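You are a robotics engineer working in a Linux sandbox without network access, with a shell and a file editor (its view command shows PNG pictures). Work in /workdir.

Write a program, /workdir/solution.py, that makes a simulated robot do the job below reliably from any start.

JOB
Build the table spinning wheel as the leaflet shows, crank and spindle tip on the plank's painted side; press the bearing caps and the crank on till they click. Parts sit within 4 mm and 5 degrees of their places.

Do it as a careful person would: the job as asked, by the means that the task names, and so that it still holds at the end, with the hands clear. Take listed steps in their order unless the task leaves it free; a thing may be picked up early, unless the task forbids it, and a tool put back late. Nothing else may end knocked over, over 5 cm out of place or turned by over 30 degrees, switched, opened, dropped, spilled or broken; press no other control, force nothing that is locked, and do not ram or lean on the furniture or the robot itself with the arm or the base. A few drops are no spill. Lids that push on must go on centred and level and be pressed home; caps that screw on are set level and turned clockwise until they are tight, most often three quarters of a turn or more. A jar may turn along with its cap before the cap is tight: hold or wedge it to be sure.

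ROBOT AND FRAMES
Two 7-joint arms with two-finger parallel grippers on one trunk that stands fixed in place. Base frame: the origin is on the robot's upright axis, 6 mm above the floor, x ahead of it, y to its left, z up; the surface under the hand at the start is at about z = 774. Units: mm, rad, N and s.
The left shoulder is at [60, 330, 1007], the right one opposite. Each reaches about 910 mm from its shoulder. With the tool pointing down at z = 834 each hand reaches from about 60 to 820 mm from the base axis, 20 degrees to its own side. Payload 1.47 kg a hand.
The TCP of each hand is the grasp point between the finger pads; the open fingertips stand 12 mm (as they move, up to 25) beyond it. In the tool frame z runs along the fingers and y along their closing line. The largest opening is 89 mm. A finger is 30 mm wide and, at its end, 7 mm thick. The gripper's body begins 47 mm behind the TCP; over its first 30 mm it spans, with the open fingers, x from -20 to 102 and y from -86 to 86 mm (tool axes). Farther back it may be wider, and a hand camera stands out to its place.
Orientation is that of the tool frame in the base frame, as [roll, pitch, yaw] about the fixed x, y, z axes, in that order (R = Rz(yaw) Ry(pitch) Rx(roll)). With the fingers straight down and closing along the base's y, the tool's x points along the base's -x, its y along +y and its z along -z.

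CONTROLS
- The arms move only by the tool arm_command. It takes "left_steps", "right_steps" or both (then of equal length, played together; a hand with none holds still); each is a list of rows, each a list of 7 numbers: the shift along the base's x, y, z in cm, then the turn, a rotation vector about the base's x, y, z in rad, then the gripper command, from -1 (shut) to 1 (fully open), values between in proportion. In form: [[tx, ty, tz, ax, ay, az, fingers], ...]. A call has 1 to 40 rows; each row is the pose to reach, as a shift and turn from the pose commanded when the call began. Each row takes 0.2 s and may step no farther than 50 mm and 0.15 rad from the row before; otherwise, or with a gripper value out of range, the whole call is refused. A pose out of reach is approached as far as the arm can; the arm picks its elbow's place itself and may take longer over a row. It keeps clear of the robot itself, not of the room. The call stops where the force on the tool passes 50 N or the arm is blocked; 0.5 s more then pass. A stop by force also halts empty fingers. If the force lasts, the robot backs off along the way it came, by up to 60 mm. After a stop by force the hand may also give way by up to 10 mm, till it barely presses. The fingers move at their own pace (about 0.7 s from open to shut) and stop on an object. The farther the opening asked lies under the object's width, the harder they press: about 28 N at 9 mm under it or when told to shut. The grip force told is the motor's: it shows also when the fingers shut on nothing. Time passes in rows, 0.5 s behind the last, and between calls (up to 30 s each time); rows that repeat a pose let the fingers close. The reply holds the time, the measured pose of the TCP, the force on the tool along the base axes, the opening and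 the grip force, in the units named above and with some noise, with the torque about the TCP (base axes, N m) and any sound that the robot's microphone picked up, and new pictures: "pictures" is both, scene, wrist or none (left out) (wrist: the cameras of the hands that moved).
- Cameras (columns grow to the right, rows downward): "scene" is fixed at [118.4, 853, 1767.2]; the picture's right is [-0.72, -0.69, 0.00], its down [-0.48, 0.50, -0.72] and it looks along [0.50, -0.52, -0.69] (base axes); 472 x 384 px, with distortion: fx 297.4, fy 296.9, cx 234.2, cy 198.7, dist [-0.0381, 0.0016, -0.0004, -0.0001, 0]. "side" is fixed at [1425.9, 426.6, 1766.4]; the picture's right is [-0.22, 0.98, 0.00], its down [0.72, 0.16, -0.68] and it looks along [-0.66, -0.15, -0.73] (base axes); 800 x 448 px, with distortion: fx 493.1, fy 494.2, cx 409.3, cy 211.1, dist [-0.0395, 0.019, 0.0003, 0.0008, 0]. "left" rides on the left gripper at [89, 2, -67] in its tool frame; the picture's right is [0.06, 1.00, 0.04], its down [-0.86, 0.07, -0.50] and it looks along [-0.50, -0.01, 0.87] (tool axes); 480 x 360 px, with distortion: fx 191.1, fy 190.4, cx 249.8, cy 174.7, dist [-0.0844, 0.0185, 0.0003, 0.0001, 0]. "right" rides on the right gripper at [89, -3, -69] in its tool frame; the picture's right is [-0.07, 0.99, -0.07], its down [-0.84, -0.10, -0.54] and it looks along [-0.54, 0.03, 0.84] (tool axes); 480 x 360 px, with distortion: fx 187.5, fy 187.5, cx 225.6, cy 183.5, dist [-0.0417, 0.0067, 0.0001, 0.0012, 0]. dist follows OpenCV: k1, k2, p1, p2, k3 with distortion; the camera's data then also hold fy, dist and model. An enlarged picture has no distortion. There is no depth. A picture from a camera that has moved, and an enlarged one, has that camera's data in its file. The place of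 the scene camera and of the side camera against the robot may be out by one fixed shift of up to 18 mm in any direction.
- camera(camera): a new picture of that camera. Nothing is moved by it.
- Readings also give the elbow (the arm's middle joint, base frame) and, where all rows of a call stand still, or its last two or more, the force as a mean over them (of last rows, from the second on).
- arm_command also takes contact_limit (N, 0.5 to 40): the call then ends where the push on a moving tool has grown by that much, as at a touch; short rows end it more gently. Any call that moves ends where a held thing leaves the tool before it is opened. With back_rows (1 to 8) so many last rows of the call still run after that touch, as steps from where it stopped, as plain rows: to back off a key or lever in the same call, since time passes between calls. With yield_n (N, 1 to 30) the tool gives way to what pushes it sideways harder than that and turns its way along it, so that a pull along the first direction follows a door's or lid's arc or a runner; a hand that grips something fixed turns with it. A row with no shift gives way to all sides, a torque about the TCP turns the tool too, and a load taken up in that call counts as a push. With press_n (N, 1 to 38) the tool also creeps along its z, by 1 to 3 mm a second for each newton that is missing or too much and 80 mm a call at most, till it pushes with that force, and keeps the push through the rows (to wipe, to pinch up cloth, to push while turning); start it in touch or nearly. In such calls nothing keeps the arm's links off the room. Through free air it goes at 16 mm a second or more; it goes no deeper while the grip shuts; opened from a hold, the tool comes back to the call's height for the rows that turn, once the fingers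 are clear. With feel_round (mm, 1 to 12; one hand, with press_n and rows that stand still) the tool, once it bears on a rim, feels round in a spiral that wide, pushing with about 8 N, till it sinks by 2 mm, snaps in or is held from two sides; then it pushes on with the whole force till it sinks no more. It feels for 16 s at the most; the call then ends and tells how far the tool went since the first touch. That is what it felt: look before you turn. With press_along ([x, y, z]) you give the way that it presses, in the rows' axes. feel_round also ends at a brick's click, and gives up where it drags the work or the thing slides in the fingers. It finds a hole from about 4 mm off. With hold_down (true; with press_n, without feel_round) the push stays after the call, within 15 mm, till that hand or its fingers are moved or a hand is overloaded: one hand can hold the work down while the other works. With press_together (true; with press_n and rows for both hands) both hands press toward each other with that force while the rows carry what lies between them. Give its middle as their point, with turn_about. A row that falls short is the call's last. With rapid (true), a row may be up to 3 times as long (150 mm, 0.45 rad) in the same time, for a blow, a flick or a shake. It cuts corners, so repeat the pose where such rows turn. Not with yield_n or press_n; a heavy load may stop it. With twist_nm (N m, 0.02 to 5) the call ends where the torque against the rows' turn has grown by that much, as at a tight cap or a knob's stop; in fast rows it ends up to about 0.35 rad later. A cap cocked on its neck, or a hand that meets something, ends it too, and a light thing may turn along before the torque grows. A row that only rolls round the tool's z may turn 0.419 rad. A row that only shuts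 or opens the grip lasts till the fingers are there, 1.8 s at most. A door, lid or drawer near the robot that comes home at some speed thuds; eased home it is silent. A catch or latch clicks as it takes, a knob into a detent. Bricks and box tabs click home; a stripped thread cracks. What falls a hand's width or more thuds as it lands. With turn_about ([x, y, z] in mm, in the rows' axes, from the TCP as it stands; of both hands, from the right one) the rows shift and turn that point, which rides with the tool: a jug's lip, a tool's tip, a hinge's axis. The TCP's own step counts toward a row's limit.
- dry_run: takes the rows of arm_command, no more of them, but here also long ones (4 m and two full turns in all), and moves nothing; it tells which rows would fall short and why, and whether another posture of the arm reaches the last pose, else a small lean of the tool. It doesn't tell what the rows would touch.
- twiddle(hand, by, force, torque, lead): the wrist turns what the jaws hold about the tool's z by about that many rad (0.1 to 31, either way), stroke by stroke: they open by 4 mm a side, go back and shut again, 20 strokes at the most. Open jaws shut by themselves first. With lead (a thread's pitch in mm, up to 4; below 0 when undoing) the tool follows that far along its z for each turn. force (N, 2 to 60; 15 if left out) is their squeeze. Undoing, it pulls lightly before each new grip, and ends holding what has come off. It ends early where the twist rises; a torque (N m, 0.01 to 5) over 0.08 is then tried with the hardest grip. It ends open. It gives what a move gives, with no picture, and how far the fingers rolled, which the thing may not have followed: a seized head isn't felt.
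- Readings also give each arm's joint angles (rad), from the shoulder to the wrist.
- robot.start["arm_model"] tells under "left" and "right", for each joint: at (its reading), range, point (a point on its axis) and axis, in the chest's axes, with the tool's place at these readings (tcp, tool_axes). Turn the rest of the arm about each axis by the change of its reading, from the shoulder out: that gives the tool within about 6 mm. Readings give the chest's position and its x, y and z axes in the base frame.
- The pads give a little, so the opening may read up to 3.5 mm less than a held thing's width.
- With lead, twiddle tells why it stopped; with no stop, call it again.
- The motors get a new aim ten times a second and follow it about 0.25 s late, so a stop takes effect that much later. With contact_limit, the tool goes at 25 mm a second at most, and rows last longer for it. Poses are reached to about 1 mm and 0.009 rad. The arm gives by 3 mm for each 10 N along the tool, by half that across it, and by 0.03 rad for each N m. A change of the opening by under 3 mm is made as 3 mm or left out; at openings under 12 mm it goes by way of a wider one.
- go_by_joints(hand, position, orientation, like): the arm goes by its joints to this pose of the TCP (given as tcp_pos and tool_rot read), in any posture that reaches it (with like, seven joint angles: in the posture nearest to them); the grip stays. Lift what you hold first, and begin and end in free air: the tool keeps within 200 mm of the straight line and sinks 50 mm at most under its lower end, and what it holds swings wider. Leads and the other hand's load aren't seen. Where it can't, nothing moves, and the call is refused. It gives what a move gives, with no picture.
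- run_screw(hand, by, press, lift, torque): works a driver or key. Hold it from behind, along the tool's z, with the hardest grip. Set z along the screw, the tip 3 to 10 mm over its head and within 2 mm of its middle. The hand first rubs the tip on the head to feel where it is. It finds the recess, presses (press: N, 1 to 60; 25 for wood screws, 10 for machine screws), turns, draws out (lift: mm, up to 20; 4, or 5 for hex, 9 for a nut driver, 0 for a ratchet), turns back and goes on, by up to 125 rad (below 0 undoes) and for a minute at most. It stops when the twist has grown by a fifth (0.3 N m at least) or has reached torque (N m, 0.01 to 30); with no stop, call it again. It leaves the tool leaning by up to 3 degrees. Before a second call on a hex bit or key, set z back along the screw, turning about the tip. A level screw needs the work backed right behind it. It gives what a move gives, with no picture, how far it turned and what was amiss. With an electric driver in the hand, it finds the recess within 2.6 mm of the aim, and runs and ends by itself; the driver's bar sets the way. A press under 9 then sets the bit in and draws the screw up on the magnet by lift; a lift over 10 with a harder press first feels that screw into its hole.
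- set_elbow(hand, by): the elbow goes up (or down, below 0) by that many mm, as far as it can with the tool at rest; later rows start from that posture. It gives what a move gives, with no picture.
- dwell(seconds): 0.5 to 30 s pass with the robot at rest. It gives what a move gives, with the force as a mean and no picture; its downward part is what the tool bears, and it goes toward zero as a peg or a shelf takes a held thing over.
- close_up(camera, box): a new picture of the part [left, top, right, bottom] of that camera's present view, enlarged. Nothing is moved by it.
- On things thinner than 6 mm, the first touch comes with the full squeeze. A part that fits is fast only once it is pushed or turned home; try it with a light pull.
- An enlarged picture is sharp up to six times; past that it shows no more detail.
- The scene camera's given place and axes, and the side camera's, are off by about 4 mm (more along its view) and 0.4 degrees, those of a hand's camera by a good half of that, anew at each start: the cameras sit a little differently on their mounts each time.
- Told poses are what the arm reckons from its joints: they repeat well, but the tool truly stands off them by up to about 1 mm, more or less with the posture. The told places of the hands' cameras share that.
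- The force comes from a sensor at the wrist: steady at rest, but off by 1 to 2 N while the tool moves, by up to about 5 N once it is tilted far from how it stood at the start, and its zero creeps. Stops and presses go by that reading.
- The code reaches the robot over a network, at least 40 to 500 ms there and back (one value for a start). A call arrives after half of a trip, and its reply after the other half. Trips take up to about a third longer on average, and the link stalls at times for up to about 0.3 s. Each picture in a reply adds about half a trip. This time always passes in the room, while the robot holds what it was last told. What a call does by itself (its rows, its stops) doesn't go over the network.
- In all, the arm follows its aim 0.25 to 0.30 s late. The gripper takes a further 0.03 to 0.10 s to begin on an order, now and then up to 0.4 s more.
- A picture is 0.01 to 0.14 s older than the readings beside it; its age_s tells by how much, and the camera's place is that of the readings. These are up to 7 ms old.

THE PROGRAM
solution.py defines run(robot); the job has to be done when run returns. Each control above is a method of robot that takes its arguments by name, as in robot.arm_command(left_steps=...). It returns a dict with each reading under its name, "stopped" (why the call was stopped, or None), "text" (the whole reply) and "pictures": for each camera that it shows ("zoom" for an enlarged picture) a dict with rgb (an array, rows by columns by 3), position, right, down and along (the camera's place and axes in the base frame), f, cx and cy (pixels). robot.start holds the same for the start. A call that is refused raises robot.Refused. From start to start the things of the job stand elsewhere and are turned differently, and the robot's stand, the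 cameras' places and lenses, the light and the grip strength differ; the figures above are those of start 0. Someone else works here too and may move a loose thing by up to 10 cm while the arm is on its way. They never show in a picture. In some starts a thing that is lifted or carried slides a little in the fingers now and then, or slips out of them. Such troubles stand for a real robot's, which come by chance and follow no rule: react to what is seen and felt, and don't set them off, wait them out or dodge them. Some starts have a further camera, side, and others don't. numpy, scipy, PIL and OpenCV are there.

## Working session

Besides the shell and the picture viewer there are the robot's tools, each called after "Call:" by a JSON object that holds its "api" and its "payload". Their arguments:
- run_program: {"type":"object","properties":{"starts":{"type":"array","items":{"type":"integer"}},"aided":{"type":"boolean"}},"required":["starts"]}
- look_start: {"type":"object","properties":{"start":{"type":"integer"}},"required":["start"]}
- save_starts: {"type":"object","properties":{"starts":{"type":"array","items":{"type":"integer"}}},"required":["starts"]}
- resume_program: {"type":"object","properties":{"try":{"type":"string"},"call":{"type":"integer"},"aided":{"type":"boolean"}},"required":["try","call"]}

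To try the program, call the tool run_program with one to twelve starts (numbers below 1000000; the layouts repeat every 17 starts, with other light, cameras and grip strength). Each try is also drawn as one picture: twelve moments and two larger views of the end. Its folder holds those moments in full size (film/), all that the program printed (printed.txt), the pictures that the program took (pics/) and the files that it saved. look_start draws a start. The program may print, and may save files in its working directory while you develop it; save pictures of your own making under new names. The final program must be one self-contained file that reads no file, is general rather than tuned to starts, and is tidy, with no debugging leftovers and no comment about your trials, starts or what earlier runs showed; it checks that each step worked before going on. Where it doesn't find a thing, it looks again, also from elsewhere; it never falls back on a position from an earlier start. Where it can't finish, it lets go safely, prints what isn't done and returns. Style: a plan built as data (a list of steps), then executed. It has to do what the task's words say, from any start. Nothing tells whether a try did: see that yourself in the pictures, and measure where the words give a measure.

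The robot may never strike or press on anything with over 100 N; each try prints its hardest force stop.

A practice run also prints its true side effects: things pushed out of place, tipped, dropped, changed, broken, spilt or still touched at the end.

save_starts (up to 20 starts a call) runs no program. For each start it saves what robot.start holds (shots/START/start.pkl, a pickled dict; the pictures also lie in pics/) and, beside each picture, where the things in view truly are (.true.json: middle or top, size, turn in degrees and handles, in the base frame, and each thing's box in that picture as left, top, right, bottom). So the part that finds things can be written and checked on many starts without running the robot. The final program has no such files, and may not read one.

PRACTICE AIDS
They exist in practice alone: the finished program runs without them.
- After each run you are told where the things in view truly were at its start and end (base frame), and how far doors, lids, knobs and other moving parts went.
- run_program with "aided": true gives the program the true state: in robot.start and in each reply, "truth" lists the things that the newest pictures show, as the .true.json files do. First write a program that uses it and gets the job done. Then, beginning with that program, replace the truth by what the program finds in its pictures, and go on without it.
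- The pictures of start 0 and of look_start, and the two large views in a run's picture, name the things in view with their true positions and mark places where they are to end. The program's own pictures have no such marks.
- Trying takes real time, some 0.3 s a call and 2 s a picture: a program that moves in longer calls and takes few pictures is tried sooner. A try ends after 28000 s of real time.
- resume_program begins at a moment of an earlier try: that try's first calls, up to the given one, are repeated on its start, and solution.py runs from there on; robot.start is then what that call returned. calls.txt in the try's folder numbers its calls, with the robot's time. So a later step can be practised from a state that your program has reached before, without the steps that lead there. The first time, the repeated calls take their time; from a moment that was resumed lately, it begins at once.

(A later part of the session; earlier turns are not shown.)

```bash
cd /workdir && cat src/h_*.py src/j_*.py
```

```text
# ---------------------------------------------------------------------------- the bench and the ways over it

TABLE_HEIGHT = 774.0
CELL, MAP_CORNER, MAP_CELLS = 4.0, np.array([-100, -1100]), (350, 550)
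LOW_CLUTTER, SIDE_CLUTTER, TALLEST_PART, BACK_CLUTTER = 80, 110, 220, 330
BACK_SLOPE = 1.8
ROUTE_SPANS = (0, np.inf), (0, 640), (0, 560), (0, 480), (530, 560), (600, 640), (680, 700)  # from the shoulder


@dataclass(eq=False)
class Thing:
    shape: Shape
    pose: np.ndarray
    kind: Kind = None

    @property
    def middle(self):
        return apply(self.pose, self.shape.middle)

    @property
    def corners(self):
        return apply(self.pose, self.shape.corners)

    @property
    def cloud(self):
        return apply(self.pose, self.shape.cloud)


@dataclass
class Load:
    part: Thing
    offset: np.ndarray  # the part's pose in the tool frame
    width: float
    bias: float = None  # how much farther off than it is the camera sees it
    aim: np.ndarray = None  # the pose of the tool that was found free for putting it in
    tries: int = 0


def cells(points):
    index = np.clip(np.rint((points[..., :2] - MAP_CORNER) / CELL).astype(int), 0, np.subtract(MAP_CELLS, 1))
    return index[..., 0], index[..., 1]


def footprint(points):
    outline = cv2.convexHull(np.stack(cells(points)[::-1], 1).astype(np.int32))
    return cv2.fillConvexPoly(np.zeros(MAP_CELLS, np.uint8), outline, 1)


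class Bench:
    """All that is known to stand on the table."""

    def __init__(self):
        self.table, self.scale, self.surveyed = TABLE_HEIGHT, USUAL_SCALE, False
        self.plank, self.boards, self.cradles, self.holes, self.parts = None, [], [], [], []

    @property
    def supports(self):
        return [self.plank, *self.boards] if self.plank else []

    def slide(self, support, frame):
        """Notes that the plank or a board has gone to that pose, with all that stands on it."""
        by, area = frame @ inv(support.pose), footprint(support.corners)
        for thing in self.parts + self.cradles:
            if area[cells(thing.pose[:3, 3])]:
                thing.pose = by @ thing.pose
        self.holes = [apply(by, hole) if area[cells(hole)] else hole for hole in self.holes]
        support.pose = frame

    def levels(self):
        """A height map of the table, the plank and the boards."""
        levels = np.full(MAP_CELLS, self.table, np.float32)
        for support in self.supports:
            levels[footprint(support.corners) > 0] = support.pose[2, 3]
        return levels

    def height_of(self, part):
        """How far the part is over the level under its middle."""
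        return part.corners[:, 2].min() - self.levels()[cells(part.middle)]

    def spots(self, centre, half, step):
        spots = grid(*[np.arange(-half, half, step)] * 2, [0]) + centre
        spots[:, 2] = self.levels()[cells(spots)]
        return spots

    def add(self, part):
        if -5 < self.height_of(part) < 0:
            part.pose = shifted(part.pose, -Z * self.height_of(part))
        self.parts.append(part)

    def has_room_for(self, part):
        return not any(other.shape.contains(apply(inv(other.pose), part.cloud), 3).any() for other in self.parts)

    def ground(self, parts):
        """The levels, and round the work a bank that covers whatever else may stand there."""
        x = (MAP_CORNER[0] + CELL * np.indices(MAP_CELLS)[0]).astype(np.float32)
        if not self.surveyed:
            return self.table + np.clip(BACK_SLOPE * (x - 720), TALLEST_PART, BACK_CLUTTER)
        strays = [part.middle + circle(8) * (part.shape.radius + 40)
                  for part in parts if part.corners[:, 2].min() < self.table + 3]
        corners = np.vstack([support.corners for support in self.supports] + strays)
        work = footprint(np.vstack([corners, corners * [0, 1, 1]]))
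        outside = cv2.distanceTransform(1 - work, cv2.DIST_L2, 5) * CELL
        back = min(board.corners[:, 0].max() for board in self.boards)
        bank = np.minimum(BACK_SLOPE * outside + 10 * (outside > 0),
                          np.clip(BACK_SLOPE * (x - back + 30), SIDE_CLUTTER, BACK_CLUTTER))
        return np.maximum(cv2.dilate(self.levels(), np.ones((3, 3))), self.table + bank).astype(np.float32)


class Obstacles:
    """The bench as it stands now, without one part and with further points, for planning moves."""

    def __init__(self, bench, without=None, further=np.zeros((0, 3))):
        self.bench, self.ground = bench, bench.ground(bench.parts + [without] * bool(without))
        self.parts = [part for part in bench.parts if part is not without]
        clouds = [thing.cloud for thing in self.parts + bench.cradles]
        clouds += [support.cloud[support.shape.cloud[:, 2] > 1] for support in bench.supports]
        self.cloud = np.vstack([further, *clouds])
        self.tops = {0: np.maximum(self.ground, bench.table + LOW_CLUTTER)}
        np.maximum.at(self.tops[0], cells(self.cloud), self.cloud[:, 2])

    def rise(self, points, margin):
        if margin not in self.tops:
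            disc = cv2.getStructuringElement(cv2.MORPH_ELLIPSE, (2 * round(margin / CELL) + 1,) * 2)
            self.tops[margin] = cv2.dilate(self.tops[0], disc) + margin
        return (self.tops[margin][cells(points)] - points[..., 2]).max(-1, initial=0)

    def lifted(self, arm, tools, margin, body=None):
        """The poses, raised till the hand, its load and the forearm keep that margin over everything."""
        body = arm.body if body is None else body
        for _ in range(2):
            points = carried(tools, body)
            rise = np.multiply.outer(np.maximum(self.rise(points, margin), self.rise(arm.links(tools), LINK_RADIUS)), Z)
            lowest = np.take_along_axis(points, points[..., 2:].argmin(-2)[..., None], -2)[..., 0, :]
            tools = arm.eased(shifted(tools, rise), lowest + rise)
        return tools

    def hidden_share(self, cloud, eye, owner=None):
        points = thinned(cloud, 40)
        hidden = np.zeros(len(points), bool)
        for part in self.parts:
            if part is not owner:
                hidden |= part.shape.hides(apply(inv(part.pose), points), apply(inv(part.pose), eye), 1)
        return hidden.mean()

    def route(self, arm, goal):
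        """Poses that lead from over the hand's place to over the goal, or None."""
        ends = [self.lifted(arm, end, 8) for end in (arm.pose, goal)]
        outs = [(end[:3, 3] - arm.shoulder) * [1, 1, 0] for end in ends]
        for margin, span in itertools.product((24, 12), ROUTE_SPANS):
            turns = [shifted(end, unit(out) * np.clip(norm(out), *span) - out) for end, out in zip(ends, outs)]
            path = self.lifted(arm, arm.sweep([ends[0], *turns, ends[1]]), margin)
            z = path[:, 2, 3]
            z[:] = np.minimum(np.maximum.accumulate(z), np.maximum.accumulate(z[::-1])[::-1])
            path = arm.eased(path, path[:, :3, 3])
            if np.isfinite(arm.strain(path, leeway=1)).all():
                return [*path, ends[1]]
        return None


# ---------------------------------------------------------------------------- moving about

TOUCH = 5.0


class Mover:
    """Takes the hands from place to place over the bench."""

    def __init__(self, robot):
        readings = dict(robot.start)
        self.robot, self.bench = robot, Bench()
        self.arms = [Arm(robot, name, readings) for name in ("left", "right")]
        self.latest = self.arms[0]

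    def other(self, arm):
        return self.arms[1 - self.arms.index(arm)]

    def viewer(self, point):
        """The arm to look at the point with; one that holds something stays over the work."""
        return min(self.arms, key=lambda arm: norm(point - arm.shoulder) - 200 * bool(arm.load))

    def obstacles(self, arm):
        other = self.other(arm)
        return Obstacles(self.bench) if other.parked else Obstacles(self.bench, further=other.cloud(other.pose, other.body))

    def withdraw(self, arm):
        """Takes the hand slowly out the way it came in, and up from among the things."""
        way_back, arm.way_back = arm.way_back, []
        if way_back:
            arm.follow(way_back, pace=12)
        above = self.obstacles(arm).lifted(arm, arm.pose, 8)
        if above[2, 3] > arm.pose[2, 3] + 2:
            arm.follow([above], pace=14)

    def make_ready(self, arm):
        """Gives the arm the bench to itself, in a good posture."""
        self.park(self.other(arm))
        if arm.wound and not arm.load:
            self.park(arm)

    def travel(self, arm, goal):
        self.make_ready(arm)
        self.cross(arm, goal)

    def cross(self, arm, goal):
        """Goes over everything to the goal, the last stretch down by feel."""
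        self.withdraw(arm)
        path = self.obstacles(arm).route(arm, goal)
        if path is None:
            raise Trouble(f"the {arm.name} hand has no free way")
        self.latest = arm
        arm.follow(path)
        self.creep(arm, goal)

    def creep(self, arm, goal):
        by = motion(arm.pose, goal)
        if norm(by[:3]) > 2 and arm.nudge(by[:3], by[3:], contact_limit=TOUCH)["stopped"]:
            if norm((goal - arm.pose)[:3, 3]) > 2:
                raise Trouble(f"the {arm.name} hand met something")
            arm.nudge(-unit(by[:3]) * 2)

    def park(self, arm):
        if not arm.parked:
            self.cross(arm, arm.rest)
            if arm.wound and not arm.load:
                with suppress(self.robot.Refused):
                    arm.unwind()

    def park_both(self):
        for arm in (self.latest, self.other(self.latest)):
            self.park(arm)

    def go_to_see(self, arm, target, distance, preference, part=None):
        """Brings the arm's camera to the free viewpoint that costs least by preference(tools, eyes) and shows the part."""
        self.make_ready(arm)
        obstacles = Obstacles(self.bench, further=part.cloud) if part else Obstacles(self.bench)
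        tools = [arm.viewpoints(target, distance * farther) for farther in (1, 1.25, 1.6)]
        costs = np.concatenate([np.full(len(ring), float(k)) for k, ring in enumerate(tools)])
        tools = np.concatenate(tools)
        eyes = (tools @ arm.mount)[:, :3, 3]
        costs += arm.strain(tools) + preference(tools, eyes)
        if part:
            near = np.argsort(costs)[:400]
            tools, costs = tools[near], costs[near] + [8 * obstacles.hidden_share(part.cloud, eye, part) for eye in eyes[near]]
        for tool in tools[np.argsort(costs)]:
            if obstacles.lifted(arm, tool, 24)[2, 3] < tool[2, 3] + 1 and obstacles.route(arm, tool):
                return self.cross(arm, tool)
        raise Trouble(f"the {arm.name} camera cannot get a view")
```

```bash
cd /workdir && cat src/i_*.py
```

```text
# ---------------------------------------------------------------------------- choosing grips

STEEPEST_LEAN = 1.35
GOOD_ENOUGH, SET_DOWN_COST, HANDOVER_COST = 4.0, 2.0, 3.0
MEETING_SPOTS = (440, 310), (500, 310)
STEP_ASIDE = 130
PAD_SPOTS = [(depth, aside, cost + 0.05 * abs(aside))  # from the pads' tip, from their middle, cost
             for depth, reach, cost in ((19, 8, 0), (12, 8, 0.1), (6, 8, 0.5), (2.8, 12.2, 2.5))
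             for aside in (0, -reach, reach)]
PEG_OPENING, LONGEST_DRAG = 24, 45
Holds = namedtuple("Holds", "tools openings costs")
Leg = namedtuple("Leg", "arm hold opening start end")
Carry = namedtuple("Carry", "cost legs")


@lru_cache(None)
def all_holds(kind, scale):
    """Every pose of the tool on a part of this kind, with the opening to come with and a cost."""
    rows, cloud = [], thinned(kind.shape(scale).cloud, 800)
    for grip in kind.grips:
        width = grip.width * scale
        for flip, turn, (depth, aside, unsure) in itertools.product((1, -1), np.arange(24) * PI / 12, PAD_SPOTS):
            y = grip.closing * flip
            z = rot(grip.closing * turn) @ (X if grip.closing[2] else Z)
            rotation = np.column_stack([np.cross(y, z), y, z])
            tool = pose(rotation, grip.point * scale - rotation @ [aside, 0, fingertip(width) - depth])
            if gripper_gap(tool, width + 4, cloud) > 0:
                hidden = gripper_shape(round(width + 4)).hides(apply(inv(tool), cloud[:80]), USUAL_EYE, 0).mean()
                rows.append((tool, round(width + 2 * kind.play), grip.cost + unsure + 3 * hidden))
    return Holds(*map(np.array, zip(*rows)))


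def pushes():
    """Poses of the tool in which the shut fingers push along z on the origin: end on, side on or with an edge."""
    rows = []
    for k in range(-6, 7):
        rotation = rot(Y * k * PI / 12)
        touching = [-15 * np.sign(k), 0, fingertip(0) - 8 * (abs(k) == 6)]
        rows.append((pose(rotation, -rotation @ touching), 0, 0 if k % 6 == 0 else 0.6 + abs(np.sin(k * PI / 6))))
    return Holds(*map(np.array, zip(*rows)))


def drawn_back(tool):
    return shifted(tool, -45 * tool[:3, 2])


def outside(tool):
    """The pose from which the open fingers can rise: drawn back if one of them lies under the other."""
    return drawn_back(tool) if abs(tool[2, 1]) > 0.17 else tool


class Station:
    """Equivalent poses of a part, and what it costs each arm to take it or leave it there with each hold.

    The costs are lower bounds till confirm has looked for collisions.
    """

    def __init__(self, obstacles, arms, cloud, frames, holds, entry=0 * Z):
        self.obstacles, self.arms, self.cloud, self.frames, self.holds, self.entry = obstacles, arms, cloud, frames, holds, entry
        tools = self.tools()
        lean = angle(tools[..., :3, 2], -Z)
        usable = lean < STEEPEST_LEAN
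        for opening in np.unique(holds.openings):
            chosen = usable & (holds.openings == opening)[:, None]
            corners = carried(tools[chosen], np.vstack([grid(*box) for box in gripper_boxes(opening)]))
            usable[chosen] = self.over_ground(corners)
        tools = tools[usable]
        lever = norm((tools[:, :3, 3] - apply(frames[0], cloud.mean(0)))[:, :2], axis=1)
        leaning = 0.8 * lean[usable] ** 2 + 2 * np.maximum(lean[usable] - 1, 0)
        self.costs = np.full((len(arms), *lean.shape), np.inf, np.float32)
        for costs, arm in zip(self.costs, arms):
            strain = np.maximum(arm.strain(tools), arm.strain(shifted(tools, entry), 1) if entry.any() else 0)
            costs[usable] = strain + leaning + abs(tools[:, 2, 1]) + 0.01 * lever
        self.costs += holds.costs[:, None] / 2
        self.confirmed = np.zeros(self.costs.shape, bool)

    def tools(self):
        return self.frames @ self.holds.tools[:, None]

    @cached_property
    def least(self):
        return self.costs.min(2)

    def over_ground(self, points):
        return (points[..., 2] - self.obstacles.ground[cells(points)]).min(-1) > LEAST_GAP

    def surcharge(self, arm, hold, frame):
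        obstacles, tool, opening = self.obstacles, frame @ self.holds.tools[hold], self.holds.openings[hold]
        own, hand = apply(frame, self.cloud), gripper_points(opening)
        if (not self.over_ground(apply(tool, hand)) or obstacles.rise(arm.links(tool), LINK_RADIUS)
                or passing_gap([tool], opening, obstacles.cloud) < LEAST_GAP):
            return np.inf
        free, entered = outside(tool), shifted(tool, self.entry)
        if passing_gap([tool, free, shifted(free, Z * (np.ptp(own[:, 2]) + 12))], opening, own) < LEAST_GAP:
            return np.inf
        body = np.vstack([hand, apply(inv(tool), thinned(own, 1500))])
        ways = [[tool, turn_off, obstacles.lifted(arm, turn_off, 16, body)] for turn_off in (entered, free)]
        gap = min(passing_gap(way, opening, obstacles.cloud) for way in ways)
        if gap < LEAST_GAP:
            return np.inf
        hidden = obstacles.hidden_share(own, (tool @ arm.mount)[:3, 3]) if opening else 0
        overhead = max(arm.strain(way[2], 1) for way in ways)
        return 3 / gap - 0.15 + 1.5 * hidden + max(overhead - arm.strain(tool), 0)

    def confirm(self, hand, hold):
        """Whether the least cost of this hand and hold was final; it comes nearer to being so."""
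        turn = self.costs[hand, hold].argmin()
        if self.confirmed[hand, hold, turn]:
            return True
        self.confirmed[hand, hold, turn] = True
        self.charge(hand, hold, self.surcharge(self.arms[hand], hold, self.frames[turn]))
        return False

    def charge(self, hand, hold, more):
        self.costs[hand, hold, self.costs[hand, hold].argmin()] += more
        self.least[hand, hold] = self.costs[hand, hold].min()

    def frame(self, hand, hold):
        return self.frames[self.costs[hand, hold].argmin()]

    def leg(self, hand, hold, start, end):
        return Leg(self.arms[hand], self.holds.tools[hold], self.holds.openings[hold], start, end)

    def choices(self):
        """The arms and poses of the tool that serve here, the cheapest first."""
        while self.least.min() < np.inf:
            hand, hold = np.unravel_index(self.least.argmin(), self.least.shape)
            if self.confirm(hand, hold):
                yield self.arms[hand], self.frame(hand, hold) @ self.holds.tools[hold]
                self.charge(hand, hold, np.inf)


def in_one_hand(start, end, limit):
    """The cheapest way under the limit to carry a part between two stations with one grip, or None."""
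    while True:
        costs = start.least + end.least
        hand, hold = np.unravel_index(costs.argmin(), costs.shape)
        if not costs[hand, hold] < limit:
            return None
        if end.confirm(hand, hold) and start.confirm(hand, hold):
            return Carry(costs[hand, hold], [end.leg(hand, hold, start.frame(hand, hold), end.frame(hand, hold))])


def parting(arm, tool):
    """The poses by which a hand leaves a handover."""
    return [tool, drawn_back(tool), shifted(drawn_back(tool), Y * arm.side * STEP_ASIDE)]


def hands_pass(frame, legs, gap):
    """Whether each of two hands can come to the part and leave it while the other holds it."""
    return all(passing_gap(parting(one.arm, frame @ one.hold), one.opening,
                           apply(frame @ other.hold, gripper_points(other.opening))) > gap
               for one, other in (legs, legs[::-1]))


def meeting(table, legs):
    """The pose of a part in which two hands come to it from their own sides, or None."""
    down = unit(sum(leg.hold[:3, 2] for leg in legs))
    across = unit(sum(-leg.arm.side * leg.hold[:3, 2] for leg in legs))
    between_hands = pose(np.column_stack([np.cross(down, across), across, -down]), sum(leg.hold[:3, 3] for leg in legs) / 2)
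    frames = np.array([pose(rot(Y * pitch), (x, 0, table + height)) @ inv(between_hands)
                       for pitch in (0, -0.35, -0.7) for x, height in MEETING_SPOTS])
    strain = sum(leg.arm.strain(tools) for leg in legs
                 for tools in np.swapaxes([parting(leg.arm, frame @ leg.hold) for frame in frames], 0, 1))
    frame = frames[strain.argmin()]
    return frame if strain.min() < 3 and hands_pass(frame, legs, 7) else None


def from_hand_to_hand(start, end, limit):
    """The cheapest way under the limit to carry a part between two stations with a handover, or None."""
    best = None
    for giver, taker in ((0, 1), (1, 0)):
        gives = np.flatnonzero(start.least[giver] + end.least[taker].min() + HANDOVER_COST < limit)
        takes = np.flatnonzero(end.least[taker] + start.least[giver].min() + HANDOVER_COST < limit)
        a, b = start.holds.tools[gives][:, None], end.holds.tools[takes]
        spread = angle(a[..., :3, 2], b[..., :3, 2])
        apart = norm(a @ [0, 0, 10, 1] - b @ [0, 0, 10, 1], axis=-1) + 1e-6
        pairing = np.where((abs(spread - 1.8) < 0.8) & (apart > 34), HANDOVER_COST + (spread - 1.8) ** 2 + 40 / apart, np.inf)
        pairing += (start.holds.costs[gives][:, None] + end.holds.costs[takes]) / 2
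        for _ in range(min(3 * pairing.size, 3000)):
            costs = pairing + start.least[giver, gives][:, None] + end.least[taker, takes]
            i, j = np.unravel_index(costs.argmin(), costs.shape)
            if not costs[i, j] < limit:
                break
            if end.confirm(taker, takes[j]) and start.confirm(giver, gives[i]):
                give = start.leg(giver, gives[i], start.frame(giver, gives[i]), None)
                take = end.leg(taker, takes[j], None, end.frame(taker, takes[j]))
                frame = meeting(start.obstacles.bench.table, [give, take])
                pairing[i, j] = np.inf
                if frame is not None:
                    best, limit = Carry(costs[i, j], [give._replace(end=frame), take._replace(start=frame)]), costs[i, j]
    return best


def in_any_way(start, end, limit):
    return in_one_hand(start, end, limit) or from_hand_to_hand(start, end, limit)


def free_places(obstacles, part, downs):
    """Poses in which the part can be set down on a board or on the plank."""
    bench = obstacles.bench
    holes = np.vstack([*bench.holes, apply(bench.plank.pose, SOCKETS * bench.scale)])
    holes, things = cKDTree(holes), cKDTree(obstacles.cloud)
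    rests = [frame for down in downs for frame in headings(resting(part.shape, down), part.kind.turns, 12)]
    places = []
    for support in bench.supports:
        half = support.shape.corners.max(0)[:2]
        for spot in grid(*[np.linspace(30 - size, size - 30, int(size / 25) + 1) for size in half], [0]):
            for frame in (shifted(rest, spot) for rest in rests):
                points = apply(frame, thinned(part.shape.cloud, 300))
                low = points[points[:, 2] < 25]
                if ((abs(low[:, :2]) < half - 6).all() and holes.query(apply(support.pose, low))[0].min() > 25
                        and things.query(apply(support.pose, points), distance_upper_bound=21)[0].min() > 20):
                    places.append(support.pose @ frame)
    return thinned(np.array(places), 4000 // (part.kind.turns + 15))


def tipped(part, toward, by):
    """The part's pose when it is tipped over the cheek of its cradle that faces that point."""
    axle, hub = part.pose[:3, 2], part.pose[:3, 3]
    axle = axle * np.sign(axle @ (toward - hub))
    return turned(part.pose, rot(np.cross(Z, axle) * by), hub + axle * part.kind.cradle[2])


def plan_carry(obstacles, arms, part, target, entry, placers):
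    """How to carry a part toward the target, where one of the placers leaves it, and whether that ends there.

    Where no single grip serves, it goes from hand to hand, or is set down on the way to be taken anew;
    failing that, it goes to where the most grips are open.
    """
    kind, holds = part.kind, all_holds(part.kind, part.shape.scale)

    def station(frames, *more):
        return Station(obstacles, arms, part.shape.cloud, np.array(frames), holds, *more)

    start = station([*spun(part.pose, kind.turns), *(tipped(part, 0 * X, by) for by in kind.tips)])
    start.costs[..., kind.turns:] += 14 * np.array(kind.tips)
    end = station(spun(target, kind.turns), entry)
    end.costs[[arm not in placers for arm in arms]] = np.inf
    end.costs += np.maximum(holds.costs - GOOD_ENOUGH, 0)[:, None]
    if not any(start.choices()):
        raise Hemmed(f"no hand can take the {kind.name}")
    if not any(end.choices()):
        raise OutOfReach(f"no hand can place the {kind.name}")
    direct = in_one_hand(start, end, np.inf) or Carry(np.inf, [])
    if direct.cost < GOOD_ENOUGH:
        return direct, True
    best = direct = from_hand_to_hand(start, end, direct.cost) or direct
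    stops_on = lru_cache(None)(lambda k: [station(spun(frame, kind.turns))
                                          for frame in free_places(obstacles, part, kind.downs[k:k + 1])])
    for carry, k, most in ((in_one_hand, 0, 60), (in_one_hand, 1, 60), (in_any_way, 0, 8)):
        stops = [stop for stop in stops_on(k) if stop.least.min() < np.inf]
        for stop in sorted(stops, key=lambda stop: sum(min((stop.least + other.least).min(), 30) for other in (start, end)))[:most]:
            first = carry(start, stop, best.cost - SET_DOWN_COST - end.least.min() - stop.least.min() - 0.3)
            second = first and carry(stop, end, best.cost - SET_DOWN_COST - first.cost - 0.3)
            if second:
                best = Carry(first.cost + SET_DOWN_COST + second.cost, first.legs)
        if best.legs:
            return best, best is direct
    for k in range(len(kind.downs)):
        for stop in sorted(stops_on(k), key=lambda stop: np.isinf(stop.least).sum()):
            first = in_one_hand(start, stop, np.inf)
            if first:
                return first, False
    raise Trouble(f"no grips take the {kind.name} to its place")


def plan_hold(obstacles, arms, part):
    """How to take hold of a part where it is."""
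    station = Station(obstacles, arms, part.shape.cloud, spun(part.pose, part.kind.turns), all_holds(part.kind, part.shape.scale))
    carry = in_one_hand(station, station, np.inf)
    if not carry:
        raise Trouble(f"no hand can take the {part.kind.name}")
    return carry.legs[0]


def held_station(obstacles, arm, frames, entry=0 * Z):
    """A station for the arm's load, as it is held."""
    load = arm.load
    holds = Holds(inv(load.offset)[None], np.array([round(load.width + 2 * load.part.kind.play)]), np.zeros(1))
    return Station(obstacles, [arm], load.part.shape.cloud, np.array(frames), holds, entry)


def plan_rest(obstacles, arm):
    """A pose in which the arm can set its load down as it holds it; if need be, one from which it settles."""
    part = arm.load.part
    for height, down in itertools.product((0, 6, 15), (*part.kind.downs, arm.load.offset[2, :3])):
        frames = [shifted(frame, Z * height) for place in free_places(obstacles, part, [down])
                  for frame in spun(place, part.kind.turns)]
        for _, tool in held_station(obstacles, arm, frames).choices() if frames else ():
            return tool @ arm.load.offset
    raise Trouble(f"there is no room to set the {part.kind.name} down")


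def plan_drag(obstacles, arms):
    """The arm, the pose of its tool on the peg and the shift that draw the plank nearer, clear of the boards."""
    bench = obstacles.bench
    peg = bench.plank.pose @ pose(position=np.array([*PEG, 20]) * bench.scale)
    holds = Holds(pose(DOWN, Z * fingertip(8))[None], np.array([PEG_OPENING]), np.zeros(1))
    for turn in (0, 0.5, -0.5, 1, -1):
        shift = rot(Z * turn) @ X * -LONGEST_DRAG
        if not any((footprint(bench.plank.corners + shift) & footprint(board.corners)).any() for board in bench.boards):
            for arm, tool in Station(obstacles, arms, np.zeros((1, 3)), spun(peg, ROUND), holds, shift).choices():
                return arm, tool, shift
    raise Trouble("the plank cannot be drawn nearer")


def plan_shove(bench, arms, part):
    """The arm, the pose of its shut fingers on top of a part that is hemmed in, and the shift that frees the part."""
    cloud = thinned(part.cloud, 300)
    spot = part.cloud[np.argmax(part.cloud[:, 2] - norm((part.cloud - cloud.mean(0))[:, :2], axis=1))]
    obstacles, overhead = Obstacles(bench, part), Obstacles(bench, part, part.cloud[part.cloud[:, 2] > spot[2] + 3])
    things = cKDTree(obstacles.cloud)

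    def crowding(points):
        return np.mean((points[:, 2] < obstacles.ground[cells(points)] - 3) | (things.query(points)[0] < 3))

    shifts = [way * length for length in (15, 30, 50, 80) for way in circle(16)
              if all(crowding(cloud + way * gone) <= crowding(cloud) + 0.01 for gone in range(5, length + 1, 5))]
    shifts.sort(key=lambda shift: sum(crowding(cloud + shift + way * 25) for way in circle(8)) + norm(shift) / 200)
    for shift in shifts:
        freed = spun(shifted(part.pose, shift), part.kind.turns)
        if any(Station(obstacles, arms, part.shape.cloud, freed, all_holds(part.kind, part.shape.scale)).choices()):
            for arm, tool in Station(overhead, arms, Z[None] * 20, spun(pose(DOWN, spot + Z * 3), ROUND), pushes(), shift).choices():
                return arm, tool, shift
    raise Trouble(f"the {part.kind.name} cannot be freed")


def plan_pushes(obstacles, arms, spot, way):
    """A station for shut fingers that push on the spot along the way."""
    obstacles.cloud = obstacles.cloud[norm(obstacles.cloud - spot, axis=1) > 25]
    return Station(obstacles, arms, Z[None] * 20, spun(pose(swing(Z, way), spot), ROUND), pushes(), -way * 10)
```

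```bash
cd /workdir && cat src/k_*.py
```

```text
# ---------------------------------------------------------------------------- looking round

CALIBRATION_VIEWS = (340, -2.1, 0), (330, -0.8, -0.6), (520, 0, 0), (330, 0.8, 0.3), (340, 2.1, -0.3)
PLANK_AREAS = (560, 30), (600, 150), (600, -120), (470, 0), (700, 0)
BOARD_AREAS = (640, 340), (640, 220), (640, 460), (520, 340), (740, 340)
SURE, CLEAR, LIKELY, POSSIBLE = 0.75, 0.48, 0.36, 0.26
DEPTH_NOISE, LONGEST_SLIDE = 2.5, 26
STANDING = 8, 8, 0.02, 0.001, 0.001, 0.2
STORED = 8, 8, 0.3, 0.002, 0.002, 0.2
LYING = 8, 8, 2, 0.1, 0.1, 0.3
SEATED = 1, 1, 0.5, 0.02, 0.02, 0.05
OFFERED = 0.5, 0.5, 0.5, 0.02, 0.02, 0.02
HELD = 1, 1, 0.3, 0.01, 0.01, 0.04


class Scout(Mover):
    """Finds the things with the hand cameras and keeps the bench up to date."""

    def __init__(self, robot):
        super().__init__(robot)
        self.last_seen = {}

    def sight(self, arm, points, margin=10.0):
        """An enlarged picture of the points, and what may hide things in it."""
        blockers = [(thing.shape, thing.pose) for thing in self.bench.parts + self.bench.supports]
        for hand in self.arms:
            blockers.append((gripper_shape(round(hand.opening)), hand.pose))
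            if hand.load:
                blockers.append((hand.load.part.shape, hand.pose @ hand.load.offset))
        return arm.look(points, margin), blockers

    def look_down_on(self, arm, centre, distance, aside=0.0, part=None):
        way = Z + rot(Z * aside) @ unit((arm.shoulder - centre) * [1, 1, 0]) * (0.55 if aside else 0.15)
        self.go_to_see(arm, centre, distance, lambda tools, eyes: 5 * angle(eyes - centre, way)
                       + 0.4 * abs(arm.posture(tools).roll), part)

    def two_sights(self, points, distance, arm=None, part=None):
        centre, sights = (points.min(0) + points.max(0)) / 2, []
        arm = arm or self.viewer(centre)
        for aside in (-1.1, 1.1):
            self.look_down_on(arm, centre, distance, aside * arm.side, part)
            sights.append(self.sight(arm, points))
        return sights

    def survey(self):
        self.bench = Bench()
        self.calibrate()
        self.take_stock([self.find_board(arm) for arm in self.arms[::-1]])
        self.bench.surveyed = True
        self.find_missing()

    def spot_plank(self, arm):
        for x, y in PLANK_AREAS:
            centre = np.array([x, y, self.bench.table + PLANK_SIZE[2]])
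            self.look_down_on(arm, centre, 470)
            found = spot_plank(arm.look(centre, 300), centre, self.bench.scale)
            if found is not None:
                return found
        raise Trouble("the plank was not found")

    def sight_plank(self, arm, shape, rough):
        """Fits the plank's sockets in the arm's present view, from a pose that may be 20 mm off."""
        sockets = apply(rough, SOCKETS * shape.scale)
        views = [arm.look(group, 32) for group in (sockets[:2], sockets[2:])]
        shifts = grid(np.arange(-20, 21), np.arange(-20, 21), [0])
        starts = [shifted(rough, unit(rough[:3, 3] - views[0].eye) * depth) for depth in range(-28, 29, 4)]
        scores = np.array([sum(view.likeness(shape, start, shifts, 1.5, []) for view in views) for start in starts])
        start, shift = np.unravel_index(scores.argmax(), scores.shape)
        hand = [(gripper_shape(round(arm.opening)), arm.pose)]
        result = fit(shape, shifted(starts[start], shifts[shift]), [(view, hand) for view in views],
                     (10, 10, 10, 0.02, 0.02, 0.05), pivot=0 * Z, reaches=(4, 3, 2, 1, 0.7, 0.7))
        if result.support > SURE:
            return Sighting(arm, views[0].told, inv(views[0].pose) @ result.pose, shape.scale, result.information)
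        return None

    def feel_plank(self, arm, plank):
        """The height of the plank's top, by a light touch of the fingertips."""
        tools = np.array([plank @ pose(rot(Z * turn) @ DOWN, (x, 0, fingertip(18) + 10))
                          for turn in (0, PI) for x in (-40, 0, 100)])
        arm.asked_opening = 18
        self.travel(arm, tools[arm.strain(shifted(tools, Z * 200)).argmin()])
        if not arm.nudge(-Z * 18, pace=1.5, contact_limit=3)["stopped"]:
            raise Trouble("the plank is not where it was seen")
        height = arm.pose[2, 3] - fingertip(arm.opening)
        self.withdraw(arm)
        arm.asked_opening = FULL_OPENING
        return height

    def calibrate(self):
        """Measures the plank, and on it how the cameras truly sit on the hands."""
        bench, sightings = self.bench, []
        for arm in self.arms:
            plank = self.spot_plank(arm)
            for distance, roll, lean in CALIBRATION_VIEWS:
                self.go_to_see(arm, plank[:3, 3], distance, lambda tools, eyes: 2 * abs(tools[:, 2, 0] + lean)
                               + 2 * abs(arm.posture(tools).roll - roll))
                seen = self.sight_plank(arm, plank_shape(bench.scale), plank)
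                if seen:
                    sightings.append(seen)
                    plank, bench.scale, seats, worst = calibrate(sightings, self.arms)
                    arm.correction = seats[arm]
            if sum(seen.arm is arm for seen in sightings) < 4 or worst > 8:
                raise Trouble("the views of the plank do not agree")
        plank, bench.scale, seats, _ = calibrate(sightings, self.arms, [self.feel_plank(arm, plank)])
        for arm in self.arms:
            arm.correction = seats[arm]
        bench.plank = Thing(plank_shape(bench.scale), plank)
        bench.table = plank[2, 3] - PLANK_SIZE[2] * bench.scale

    def find_slab(self, arm, size, centre):
        """The pose of a board or plank of that size near the centre, by its outline, or None."""
        shape = slab_shape(self.bench.scale, *size)
        self.look_down_on(arm, centre, 470)
        sights = [self.sight(arm, centre, shape.radius + 100)]
        sights = [(view, [blocker for blocker in blockers if blocker[0].radius < 160]) for view, blockers in sights]
        spots = grid(np.arange(-150, 150, 5), np.arange(-200, 200, 5), [0]) + centre
        fits = [fit(shape, start, sights, STANDING, reaches=(8, 6, 4, 2, 1.5))
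                for start in search(shape, 2, [pose()], spots, sights, 5)]
        best = max(fits, key=lambda result: result.support * min(1, result.seen / 120))
        return best.pose if best.support > 0.5 else None

    def find_board(self, arm):
        """Finds the parts board on the arm's side; returns the spots on it and two sights of them."""
        shape = slab_shape(self.bench.scale, *BOARD_SIZE)
        for x, y in BOARD_AREAS:
            found = self.find_slab(arm, BOARD_SIZE, np.array([x, y * arm.side, self.bench.table + BOARD_SIZE[2] * shape.scale]))
            if found is not None:
                break
        else:
            raise Trouble(f"no parts board was found on the {arm.name}")
        board = Thing(shape, found)
        self.bench.boards.append(board)
        sights = self.two_sights(np.vstack([board.corners, board.middle + Z * 170]), 340, arm)
        spots = apply(board.pose, grid(*[np.arange(-half, half, 2.5) for half in shape.corners.max(0)[:2]], [0]))
        arm.balance = white_balance(sights[0][0], spots)
        for view, _ in sights:
            view.balance = arm.balance
        return spots, sights

    def take_stock(self, looks):
        """Finds the parts on the boards, the large ones first since they may hide others."""
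        bench = self.bench
        wheels = [self.best_match(WHEEL, [scaled(WHEEL.stored, bench.scale)], *look, STORED)[1] for look in looks]
        for kind in sorted((step.kind for step in PLAN), key=lambda kind: -kind.shape(1).radius):
            look = looks[np.argmax(wheels) if kind in WHEEL_PARTS else np.argmin(wheels)]
            part, score = self.best_match(kind, [scaled(kind.stored, bench.scale)], *look, STORED)
            if score < POSSIBLE:
                continue
            bench.parts.append(part)
            foot = pose(rot(Z * heading(part.pose)), [*part.pose[:2, 3], bench.boards[0].pose[2, 3]])
            if kind.cradle:
                bench.cradles.append(Thing(cradle_shape(bench.scale, *kind.cradle), foot))
            if kind.stored[2, 3] < 0:
                bench.holes.append(foot[:3, 3])
            for _, sights in looks:
                for _, blockers in sights:
                    blockers.append((part.shape, part.pose))

    def best_match(self, kind, rests, spots, sights, slack, step=2.5):
        """The likeliest further part of this kind on the spots, and its agreement with the pictures."""
        shape = kind.shape(self.bench.scale)
        for part in self.bench.parts:
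            spots = spots[norm((spots - part.middle)[:, :2], axis=1) > 15]
        fits = [fit(shape, start, sights, slack, reaches=(4, 3, 2, 1.2, 1))
                for start in search(shape, kind.turns, rests, spots, sights, step, min(3 + 2 * len(rests), 30))]
        matches = []
        for result in fits:
            unhidden = sum(len(view.edges(shape, result.pose, [])[0]) for view, _ in sights)
            matches.append((Thing(shape, result.pose, kind), agreement(shape, result, sights, max(120, 0.65 * unhidden))))
        return max((match for match in matches if self.bench.has_room_for(match[0])),
                   key=lambda match: match[1], default=(None, 0))

    def lose(self, part):
        self.bench.parts = [other for other in self.bench.parts if other is not part]
        self.last_seen[part.kind] = part.middle

    def missing(self):
        known = self.bench.parts + [arm.load.part for arm in self.arms if arm.load]
        return Counter(step.kind for step in PLAN) - Counter(part.kind for part in known)

    def find_missing(self):
        for kind in self.missing().elements():
            self.find(kind)

    def find(self, kind):
        """Searches the bench for a part that may lie in any way, first round where it was last seen."""
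        bench = self.bench
        first = [self.last_seen[kind]] if kind in self.last_seen else [board.middle for board in bench.boards]
        further = sorted(grid((400, 680), (-450, -150, 150, 450), [0]), key=lambda centre: norm(centre - first[0]))
        areas = [(centre, 190, False) for centre in first + further]
        areas.insert(len(first), (first[0], 120, True))
        best, best_score, tried = None, LIKELY, []
        for centre, half, leaning in areas:
            spots = bench.spots(centre, half, 2.5)
            sights = self.two_sights(spots, 420)
            for _ in range(1 if leaning else 2):
                for place in tried:
                    spots = spots[norm((spots - place)[:, :2], axis=1) > 20]
                part, score = self.best_stray(kind, spots, sights, 2.5, leaning)
                if score < POSSIBLE:
                    break
                tried.append(part.middle)
                part, score = self.make_out(part)
                if score > best_score:
                    best, best_score = part, score
                if best_score > CLEAR:
                    return bench.add(best)
        if best:
            bench.add(best)

    def best_stray(self, kind, spots, sights, step, leaning):
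        """Like best_match, for a part that lies flat or for one that leans on something."""
        scale, table = self.bench.scale, self.bench.table
        if leaning:
            rests, spots = leanings(kind, scale), np.unique(np.vstack([spots, spots * [1, 1, 0] + Z * table]).round(1), axis=0)
        else:
            rests = [resting(kind.shape(scale), down) for down in kind.downs] + [scaled(kind.stored, scale)]
        return self.best_match(kind, rests, spots, sights, LYING, step)

    def make_out(self, part):
        """The best match for a part that was spotted from afar, by a close look."""
        spots, sights = self.bench.spots(part.middle, 27, 1.5), self.close_sights(part, 35)
        matches = [self.best_stray(part.kind, spots, sights, 1.5, False)]
        if matches[0][1] < CLEAR:
            matches.append(self.best_stray(part.kind, spots, sights, 2, True))
        return max(matches, key=lambda match: match[1])

    def relocate(self, support):
        """Looks whether the plank or a board has been moved."""
        size = PLANK_SIZE if support is self.bench.plank else BOARD_SIZE
        found = self.find_slab(self.viewer(support.middle), size, support.pose[:3, 3])
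        if found is not None:
            found = min(spun(found, 2), key=lambda frame: norm(frame - support.pose))
            if norm(apply(found - support.pose, support.shape.corners)[:, :2], axis=1).max() > 5:
                self.bench.slide(support, pose(rot(Z * heading(found)), [*found[:2, 3], support.pose[2, 3]]))

    def match(self, thing, sights, slack, least=LIKELY, **options):
        """Corrects the thing's pose by the sights; whether they show it there."""
        frame, score = refit(thing.shape, thing.pose, sights, slack, **options)
        if score > least:
            thing.pose = thing.kind.alike(frame, thing.pose) if thing.kind else frame
        return score > least

    def close_sights(self, part, margin=0):
        points = np.vstack([part.corners + way * margin for way in circle(4)])
        return self.two_sights(points, 200 + part.shape.radius, part=part)

    def match_seated(self, part, sights):
        """Like match; one of the sights is enough, since spokes may hide the part in the other."""
        return any(self.match(part, chosen, SEATED) for chosen in (sights, sights[:1], sights[1:]))

    def look_closely(self, part):
        return self.match_seated(part, self.close_sights(part))

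    def update(self, arm, thing, slack, **options):
        """Looks at a thing from where the arm is."""
        return self.match(thing, [self.sight(arm, thing.corners)], slack, **options)

    def update_load(self, arm):
        """Sees how the part sits in the fingers; the first look, before it is lifted, is the yardstick."""
        load, tool = arm.load, arm.pose
        ray = tool[:3, :3] @ unit(Z * 8 - arm.mount[:3, 3])
        load.part.pose = before = shifted(tool @ load.offset, ray * (load.bias or 0))
        pivot = apply(inv(load.offset), Z * 8)
        if not self.update(arm, load.part, HELD, least=POSSIBLE, axes=tool[:3, [2, 0, 1]], pivot=pivot, slide=LONGEST_SLIDE):
            return False
        farther = apply(load.part.pose - before, pivot) @ ray
        if load.bias is None:
            load.bias, farther = farther, 0
        load.offset = inv(tool) @ shifted(load.part.pose, -ray * (load.bias + farther * (abs(farther) < DEPTH_NOISE)))
        return True

    def update_plank(self, arm, near):
        """Corrects the plank's pose by its sockets round that point."""
        plank = self.bench.plank
        pivot = apply(inv(plank.pose), near) * [1, 1, 0]
        sockets = SOCKETS * self.bench.scale
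        nearest = sockets[np.argsort(norm(sockets - pivot, axis=1))[:2]]
        points = apply(plank.pose, np.vstack([spot + circle(4) * 14 for spot in (pivot, *nearest)]))
        if not self.match(plank, [self.sight(arm, points)], (8, 8, 0.02, 1e-4, 1e-4, 0.01), pivot=pivot):
            raise Trouble("the plank has moved")
```

```bash
cd /workdir && cat src/l_*.py
```

```text
# ---------------------------------------------------------------------------- handling parts

HOVER, HOME = 12, 3.5
STUCK_PULL, HARDEST_PUSH = 3.2, 40.0


class Handler(Scout):
    """Takes parts, passes them on, lets go of them and presses on them."""

    def clasp(self, part, leg, tool):
        """Brings the open fingers round the part and shuts them."""
        arm = leg.arm
        self.creep(arm, tool)
        arm.grip(0)
        if abs(arm.opening + 2 * part.kind.play - leg.opening) > 5:
            arm.grip(leg.opening)
            raise Trouble(f"the fingers missed the {part.kind.name}")
        arm.load = Load(part, inv(arm.pose) @ tool @ inv(leg.hold), arm.opening)
        arm.way_back = []

    def take_hold(self, part, leg):
        """Grips the part where it is; returns the upward force that was read with the hand empty."""
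        arm, planned = leg.arm, leg.start @ leg.hold
        hold = inv(part.pose) @ planned
        arm.asked_opening = FULL_OPENING
        self.travel(arm, Obstacles(self.bench).lifted(arm, outside(planned), 12))
        if not self.update(arm, part, STANDING):
            self.lose(part)
            raise Trouble(f"the {part.kind.name} is not where it was")
        tool = part.pose @ hold
        if norm((tool - planned)[:3, 3]) > 5 or norm(motion(planned, tool)[3:]) > 0.1:
            raise Trouble(f"the {part.kind.name} has moved")
        arm.grip(leg.opening)
        arm.settle(self.obstacles(arm).lifted(arm, outside(tool), 12))
        if outside(tool) is not tool:
            self.creep(arm, outside(tool))
            arm.way_back = [arm.pose]
        unloaded = arm.force[2]
        self.clasp(part, leg, tool)
        self.bench.parts.remove(part)
        self.update_load(arm)
        return unloaded

    def pick(self, part, leg, way_out):
        arm, unloaded = leg.arm, self.take_hold(part, leg)
        if self.bench.height_of(part) < -5:
            self.pull_out(arm, unloaded)
        elif way_out[2] < 0.5:
            self.creep(arm, shifted(arm.pose, way_out * 25))

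    def pull_out(self, arm, unloaded):
        """Lifts the load out of its hole; one that sticks is rocked till it comes."""
        part, start = arm.load.part, arm.pose[2, 3]
        axes = itertools.cycle((Y, Y, Y, X))
        for _ in range(40):
            tool, frame, pull = arm.pose, arm.pose @ arm.load.offset, unloaded - arm.force[2]
            if tool[2, 3] > start + TENON + 2:
                return
            if pull < STUCK_PULL:
                arm.nudge(Z * 5, pace=4)
            else:
                axis, foot = frame[:3, :3] @ next(axes), apply(frame, Z * 6)
                arm.command([motion(tool, turned(tool, rot(axis * 0.065 * side), foot)) for side in (1, 1, -1, -1) * 3 + (0,)])
        arm.nudge(-Z * 8, pace=2, contact_limit=STUCK_PULL)
        self.release(arm)
        raise Trouble(f"the {part.kind.name} is stuck")

    def hand_over(self, give, take):
        giver, taker, part = give.arm, take.arm, give.arm.load.part
        self.travel(giver, give.end @ inv(giver.load.offset))
        self.update_load(giver)
        part.pose = giver.pose @ giver.load.offset
        if not hands_pass(part.pose, [give._replace(hold=inv(giver.load.offset)), take], 3):
            raise Trouble(f"the {part.kind.name} has slid in the fingers")
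        _, near, aside = parting(taker, part.pose @ take.hold)
        taker.asked_opening = take.opening
        self.cross(taker, aside)
        taker.way_back = [near, aside]
        taker.follow([near], pace=15)
        if not self.update(taker, part, OFFERED):
            raise Trouble(f"the {part.kind.name} was not seen in the {giver.name} hand")
        self.clasp(part, take, part.pose @ take.hold)
        giver.load = None
        giver.grip(give.opening)
        giver.way_back = parting(giver, giver.pose)[1:]
        self.update_load(taker)
        self.park(giver)

    def offer(self, arm, hover):
        """Brings the load to that pose of the tool and sees how it sits, from higher up if it is hidden there."""
        obstacles, load = self.obstacles(arm), arm.load
        spots = apply(load.offset, load.part.shape.cloud)
        tools = shifted(np.tile(hover, (7, 1, 1)), np.outer(np.arange(7) * 15, Z))
        tools = arm.eased(tools, tools[:, :3, 3])
        hidden = np.array([obstacles.hidden_share(apply(tool, spots), (tool @ arm.mount)[:3, 3]) for tool in tools])
        best = np.argmin(np.maximum(hidden, 0.2) + np.isinf(arm.strain(tools, 1)))
        self.cross(arm, tools[best])
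        if hidden[best] < 0.5 and not self.update_load(arm):
            raise Trouble(f"the {load.part.kind.name} was not seen in the fingers")
        self.creep(arm, hover)

    def lower(self, arm, target, way, depth, enough=HOME):
        """Slides the load to the target till it bears, feeling round if it catches; returns how far it is short."""
        def shortfall():
            return (target - arm.pose @ arm.load.offset)[:3, 3] @ way

        arm.settle(shifted(target, -way * (depth + 4)) @ inv(arm.load.offset), arm.load.offset[:3, 3])
        arm.nudge(way * (depth + 9), pace=2.5, contact_limit=TOUCH)
        for feeling in ({}, {"feel_round": 3}):
            if depth and shortfall() > enough:
                arm.command(np.zeros((8 + int(depth / 2), 6)), press_n=9, press_along=way.tolist(), **feeling)
        return shortfall()

    def release(self, arm):
        load, arm.load = arm.load, None
        load.part.pose = arm.pose @ load.offset
        self.bench.parts.append(load.part)
        arm.grip(load.width + 2 * load.part.kind.play)
        tool = arm.pose
        arm.way_back = [] if outside(tool) is tool else [outside(tool)]
        self.withdraw(arm)
        arm.grip(FULL_OPENING)

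    def set_down(self, arm, target):
        part = arm.load.part
        self.travel(arm, shifted(target, Z * HOVER) @ inv(arm.load.offset))
        self.update_load(arm)
        self.lower(arm, target, -Z, 0)
        self.release(arm)
        part.pose = shifted(part.pose, -Z * self.bench.height_of(part))

    def put_away(self, arm):
        """Sets the load down on a free spot, so that it can be taken anew."""
        self.withdraw(arm)
        self.update_load(arm)
        self.set_down(arm, plan_rest(Obstacles(self.bench), arm))

    def reach_for(self, arm, tool, way):
        """Brings the shut fingers along the way to that pose."""
        self.withdraw(arm)
        arm.grip(0)
        if arm.opening > 4:
            raise Trouble(f"the {arm.name} fingers do not shut")
        self.cross(arm, shifted(tool, -way * 8))
        arm.way_back = [arm.pose]
        arm.settle(tool, Z * fingertip(0))

    def shove(self, part):
        """Slides a part into the open under the fingertips."""
        arm, tool, shift = plan_shove(self.bench, self.arms, part)
        self.make_ready(arm)
        self.reach_for(arm, tool, -Z)
        arm.nudge(-Z * 7, pace=1.5, contact_limit=2)
        shares = np.clip(np.arange(-3, 21) / 20, 0, 1)
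        arm.command(np.outer(shares, [*shift, 0, 0, 0]), press_n=TOUCH, press_along=(-Z).tolist())
        arm.way_back, part.pose = [shifted(arm.pose, Z * 10)], shifted(part.pose, shift)

    def press(self, arm, way, backer=None):
        """Pushes ever harder along the way till a click is heard, while the backer holds against it."""
        pushes = {arm: way, backer: -way} if backer else {arm: way}
        anchors = {hand: apply(hand.pose, Z * 20) for hand in pushes}
        sent = {hand: np.zeros(3) for hand in pushes}
        unloaded = arm.force

        def play(shifts, shares):
            steps = {}
            for hand, shift in shifts.items():
                sent[hand] = sent[hand] + shift
                steps.update(hand.steps(np.outer(shares, [*shift, 0, 0, 0])))
            return arm.digest(self.robot.arm_command(**steps))

        for _ in range(30):
            drifts = {hand: apply(hand.pose, Z * 20) - anchors[hand] for hand in pushes}
            missing = HARDEST_PUSH - (unloaded - arm.force) @ way
            if arm.heard_click or missing < 0 or abs(drifts[arm] @ way) > 12:
                break
            drifts[arm] -= way * (drifts[arm] @ way - (drifts[backer] @ way if backer else 0))
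            advance = np.clip(missing / 5, 0.8, 2.5)
            advances = {arm: advance, backer: advance * (missing < HARDEST_PUSH - 2)}
            if play({hand: advances[hand] * push - 0.6 * drifts[hand] for hand, push in pushes.items()}, [1])["stopped"]:
                return
        play({hand: -shift for hand, shift in sent.items()}, np.arange(1, 9) / 8)
```

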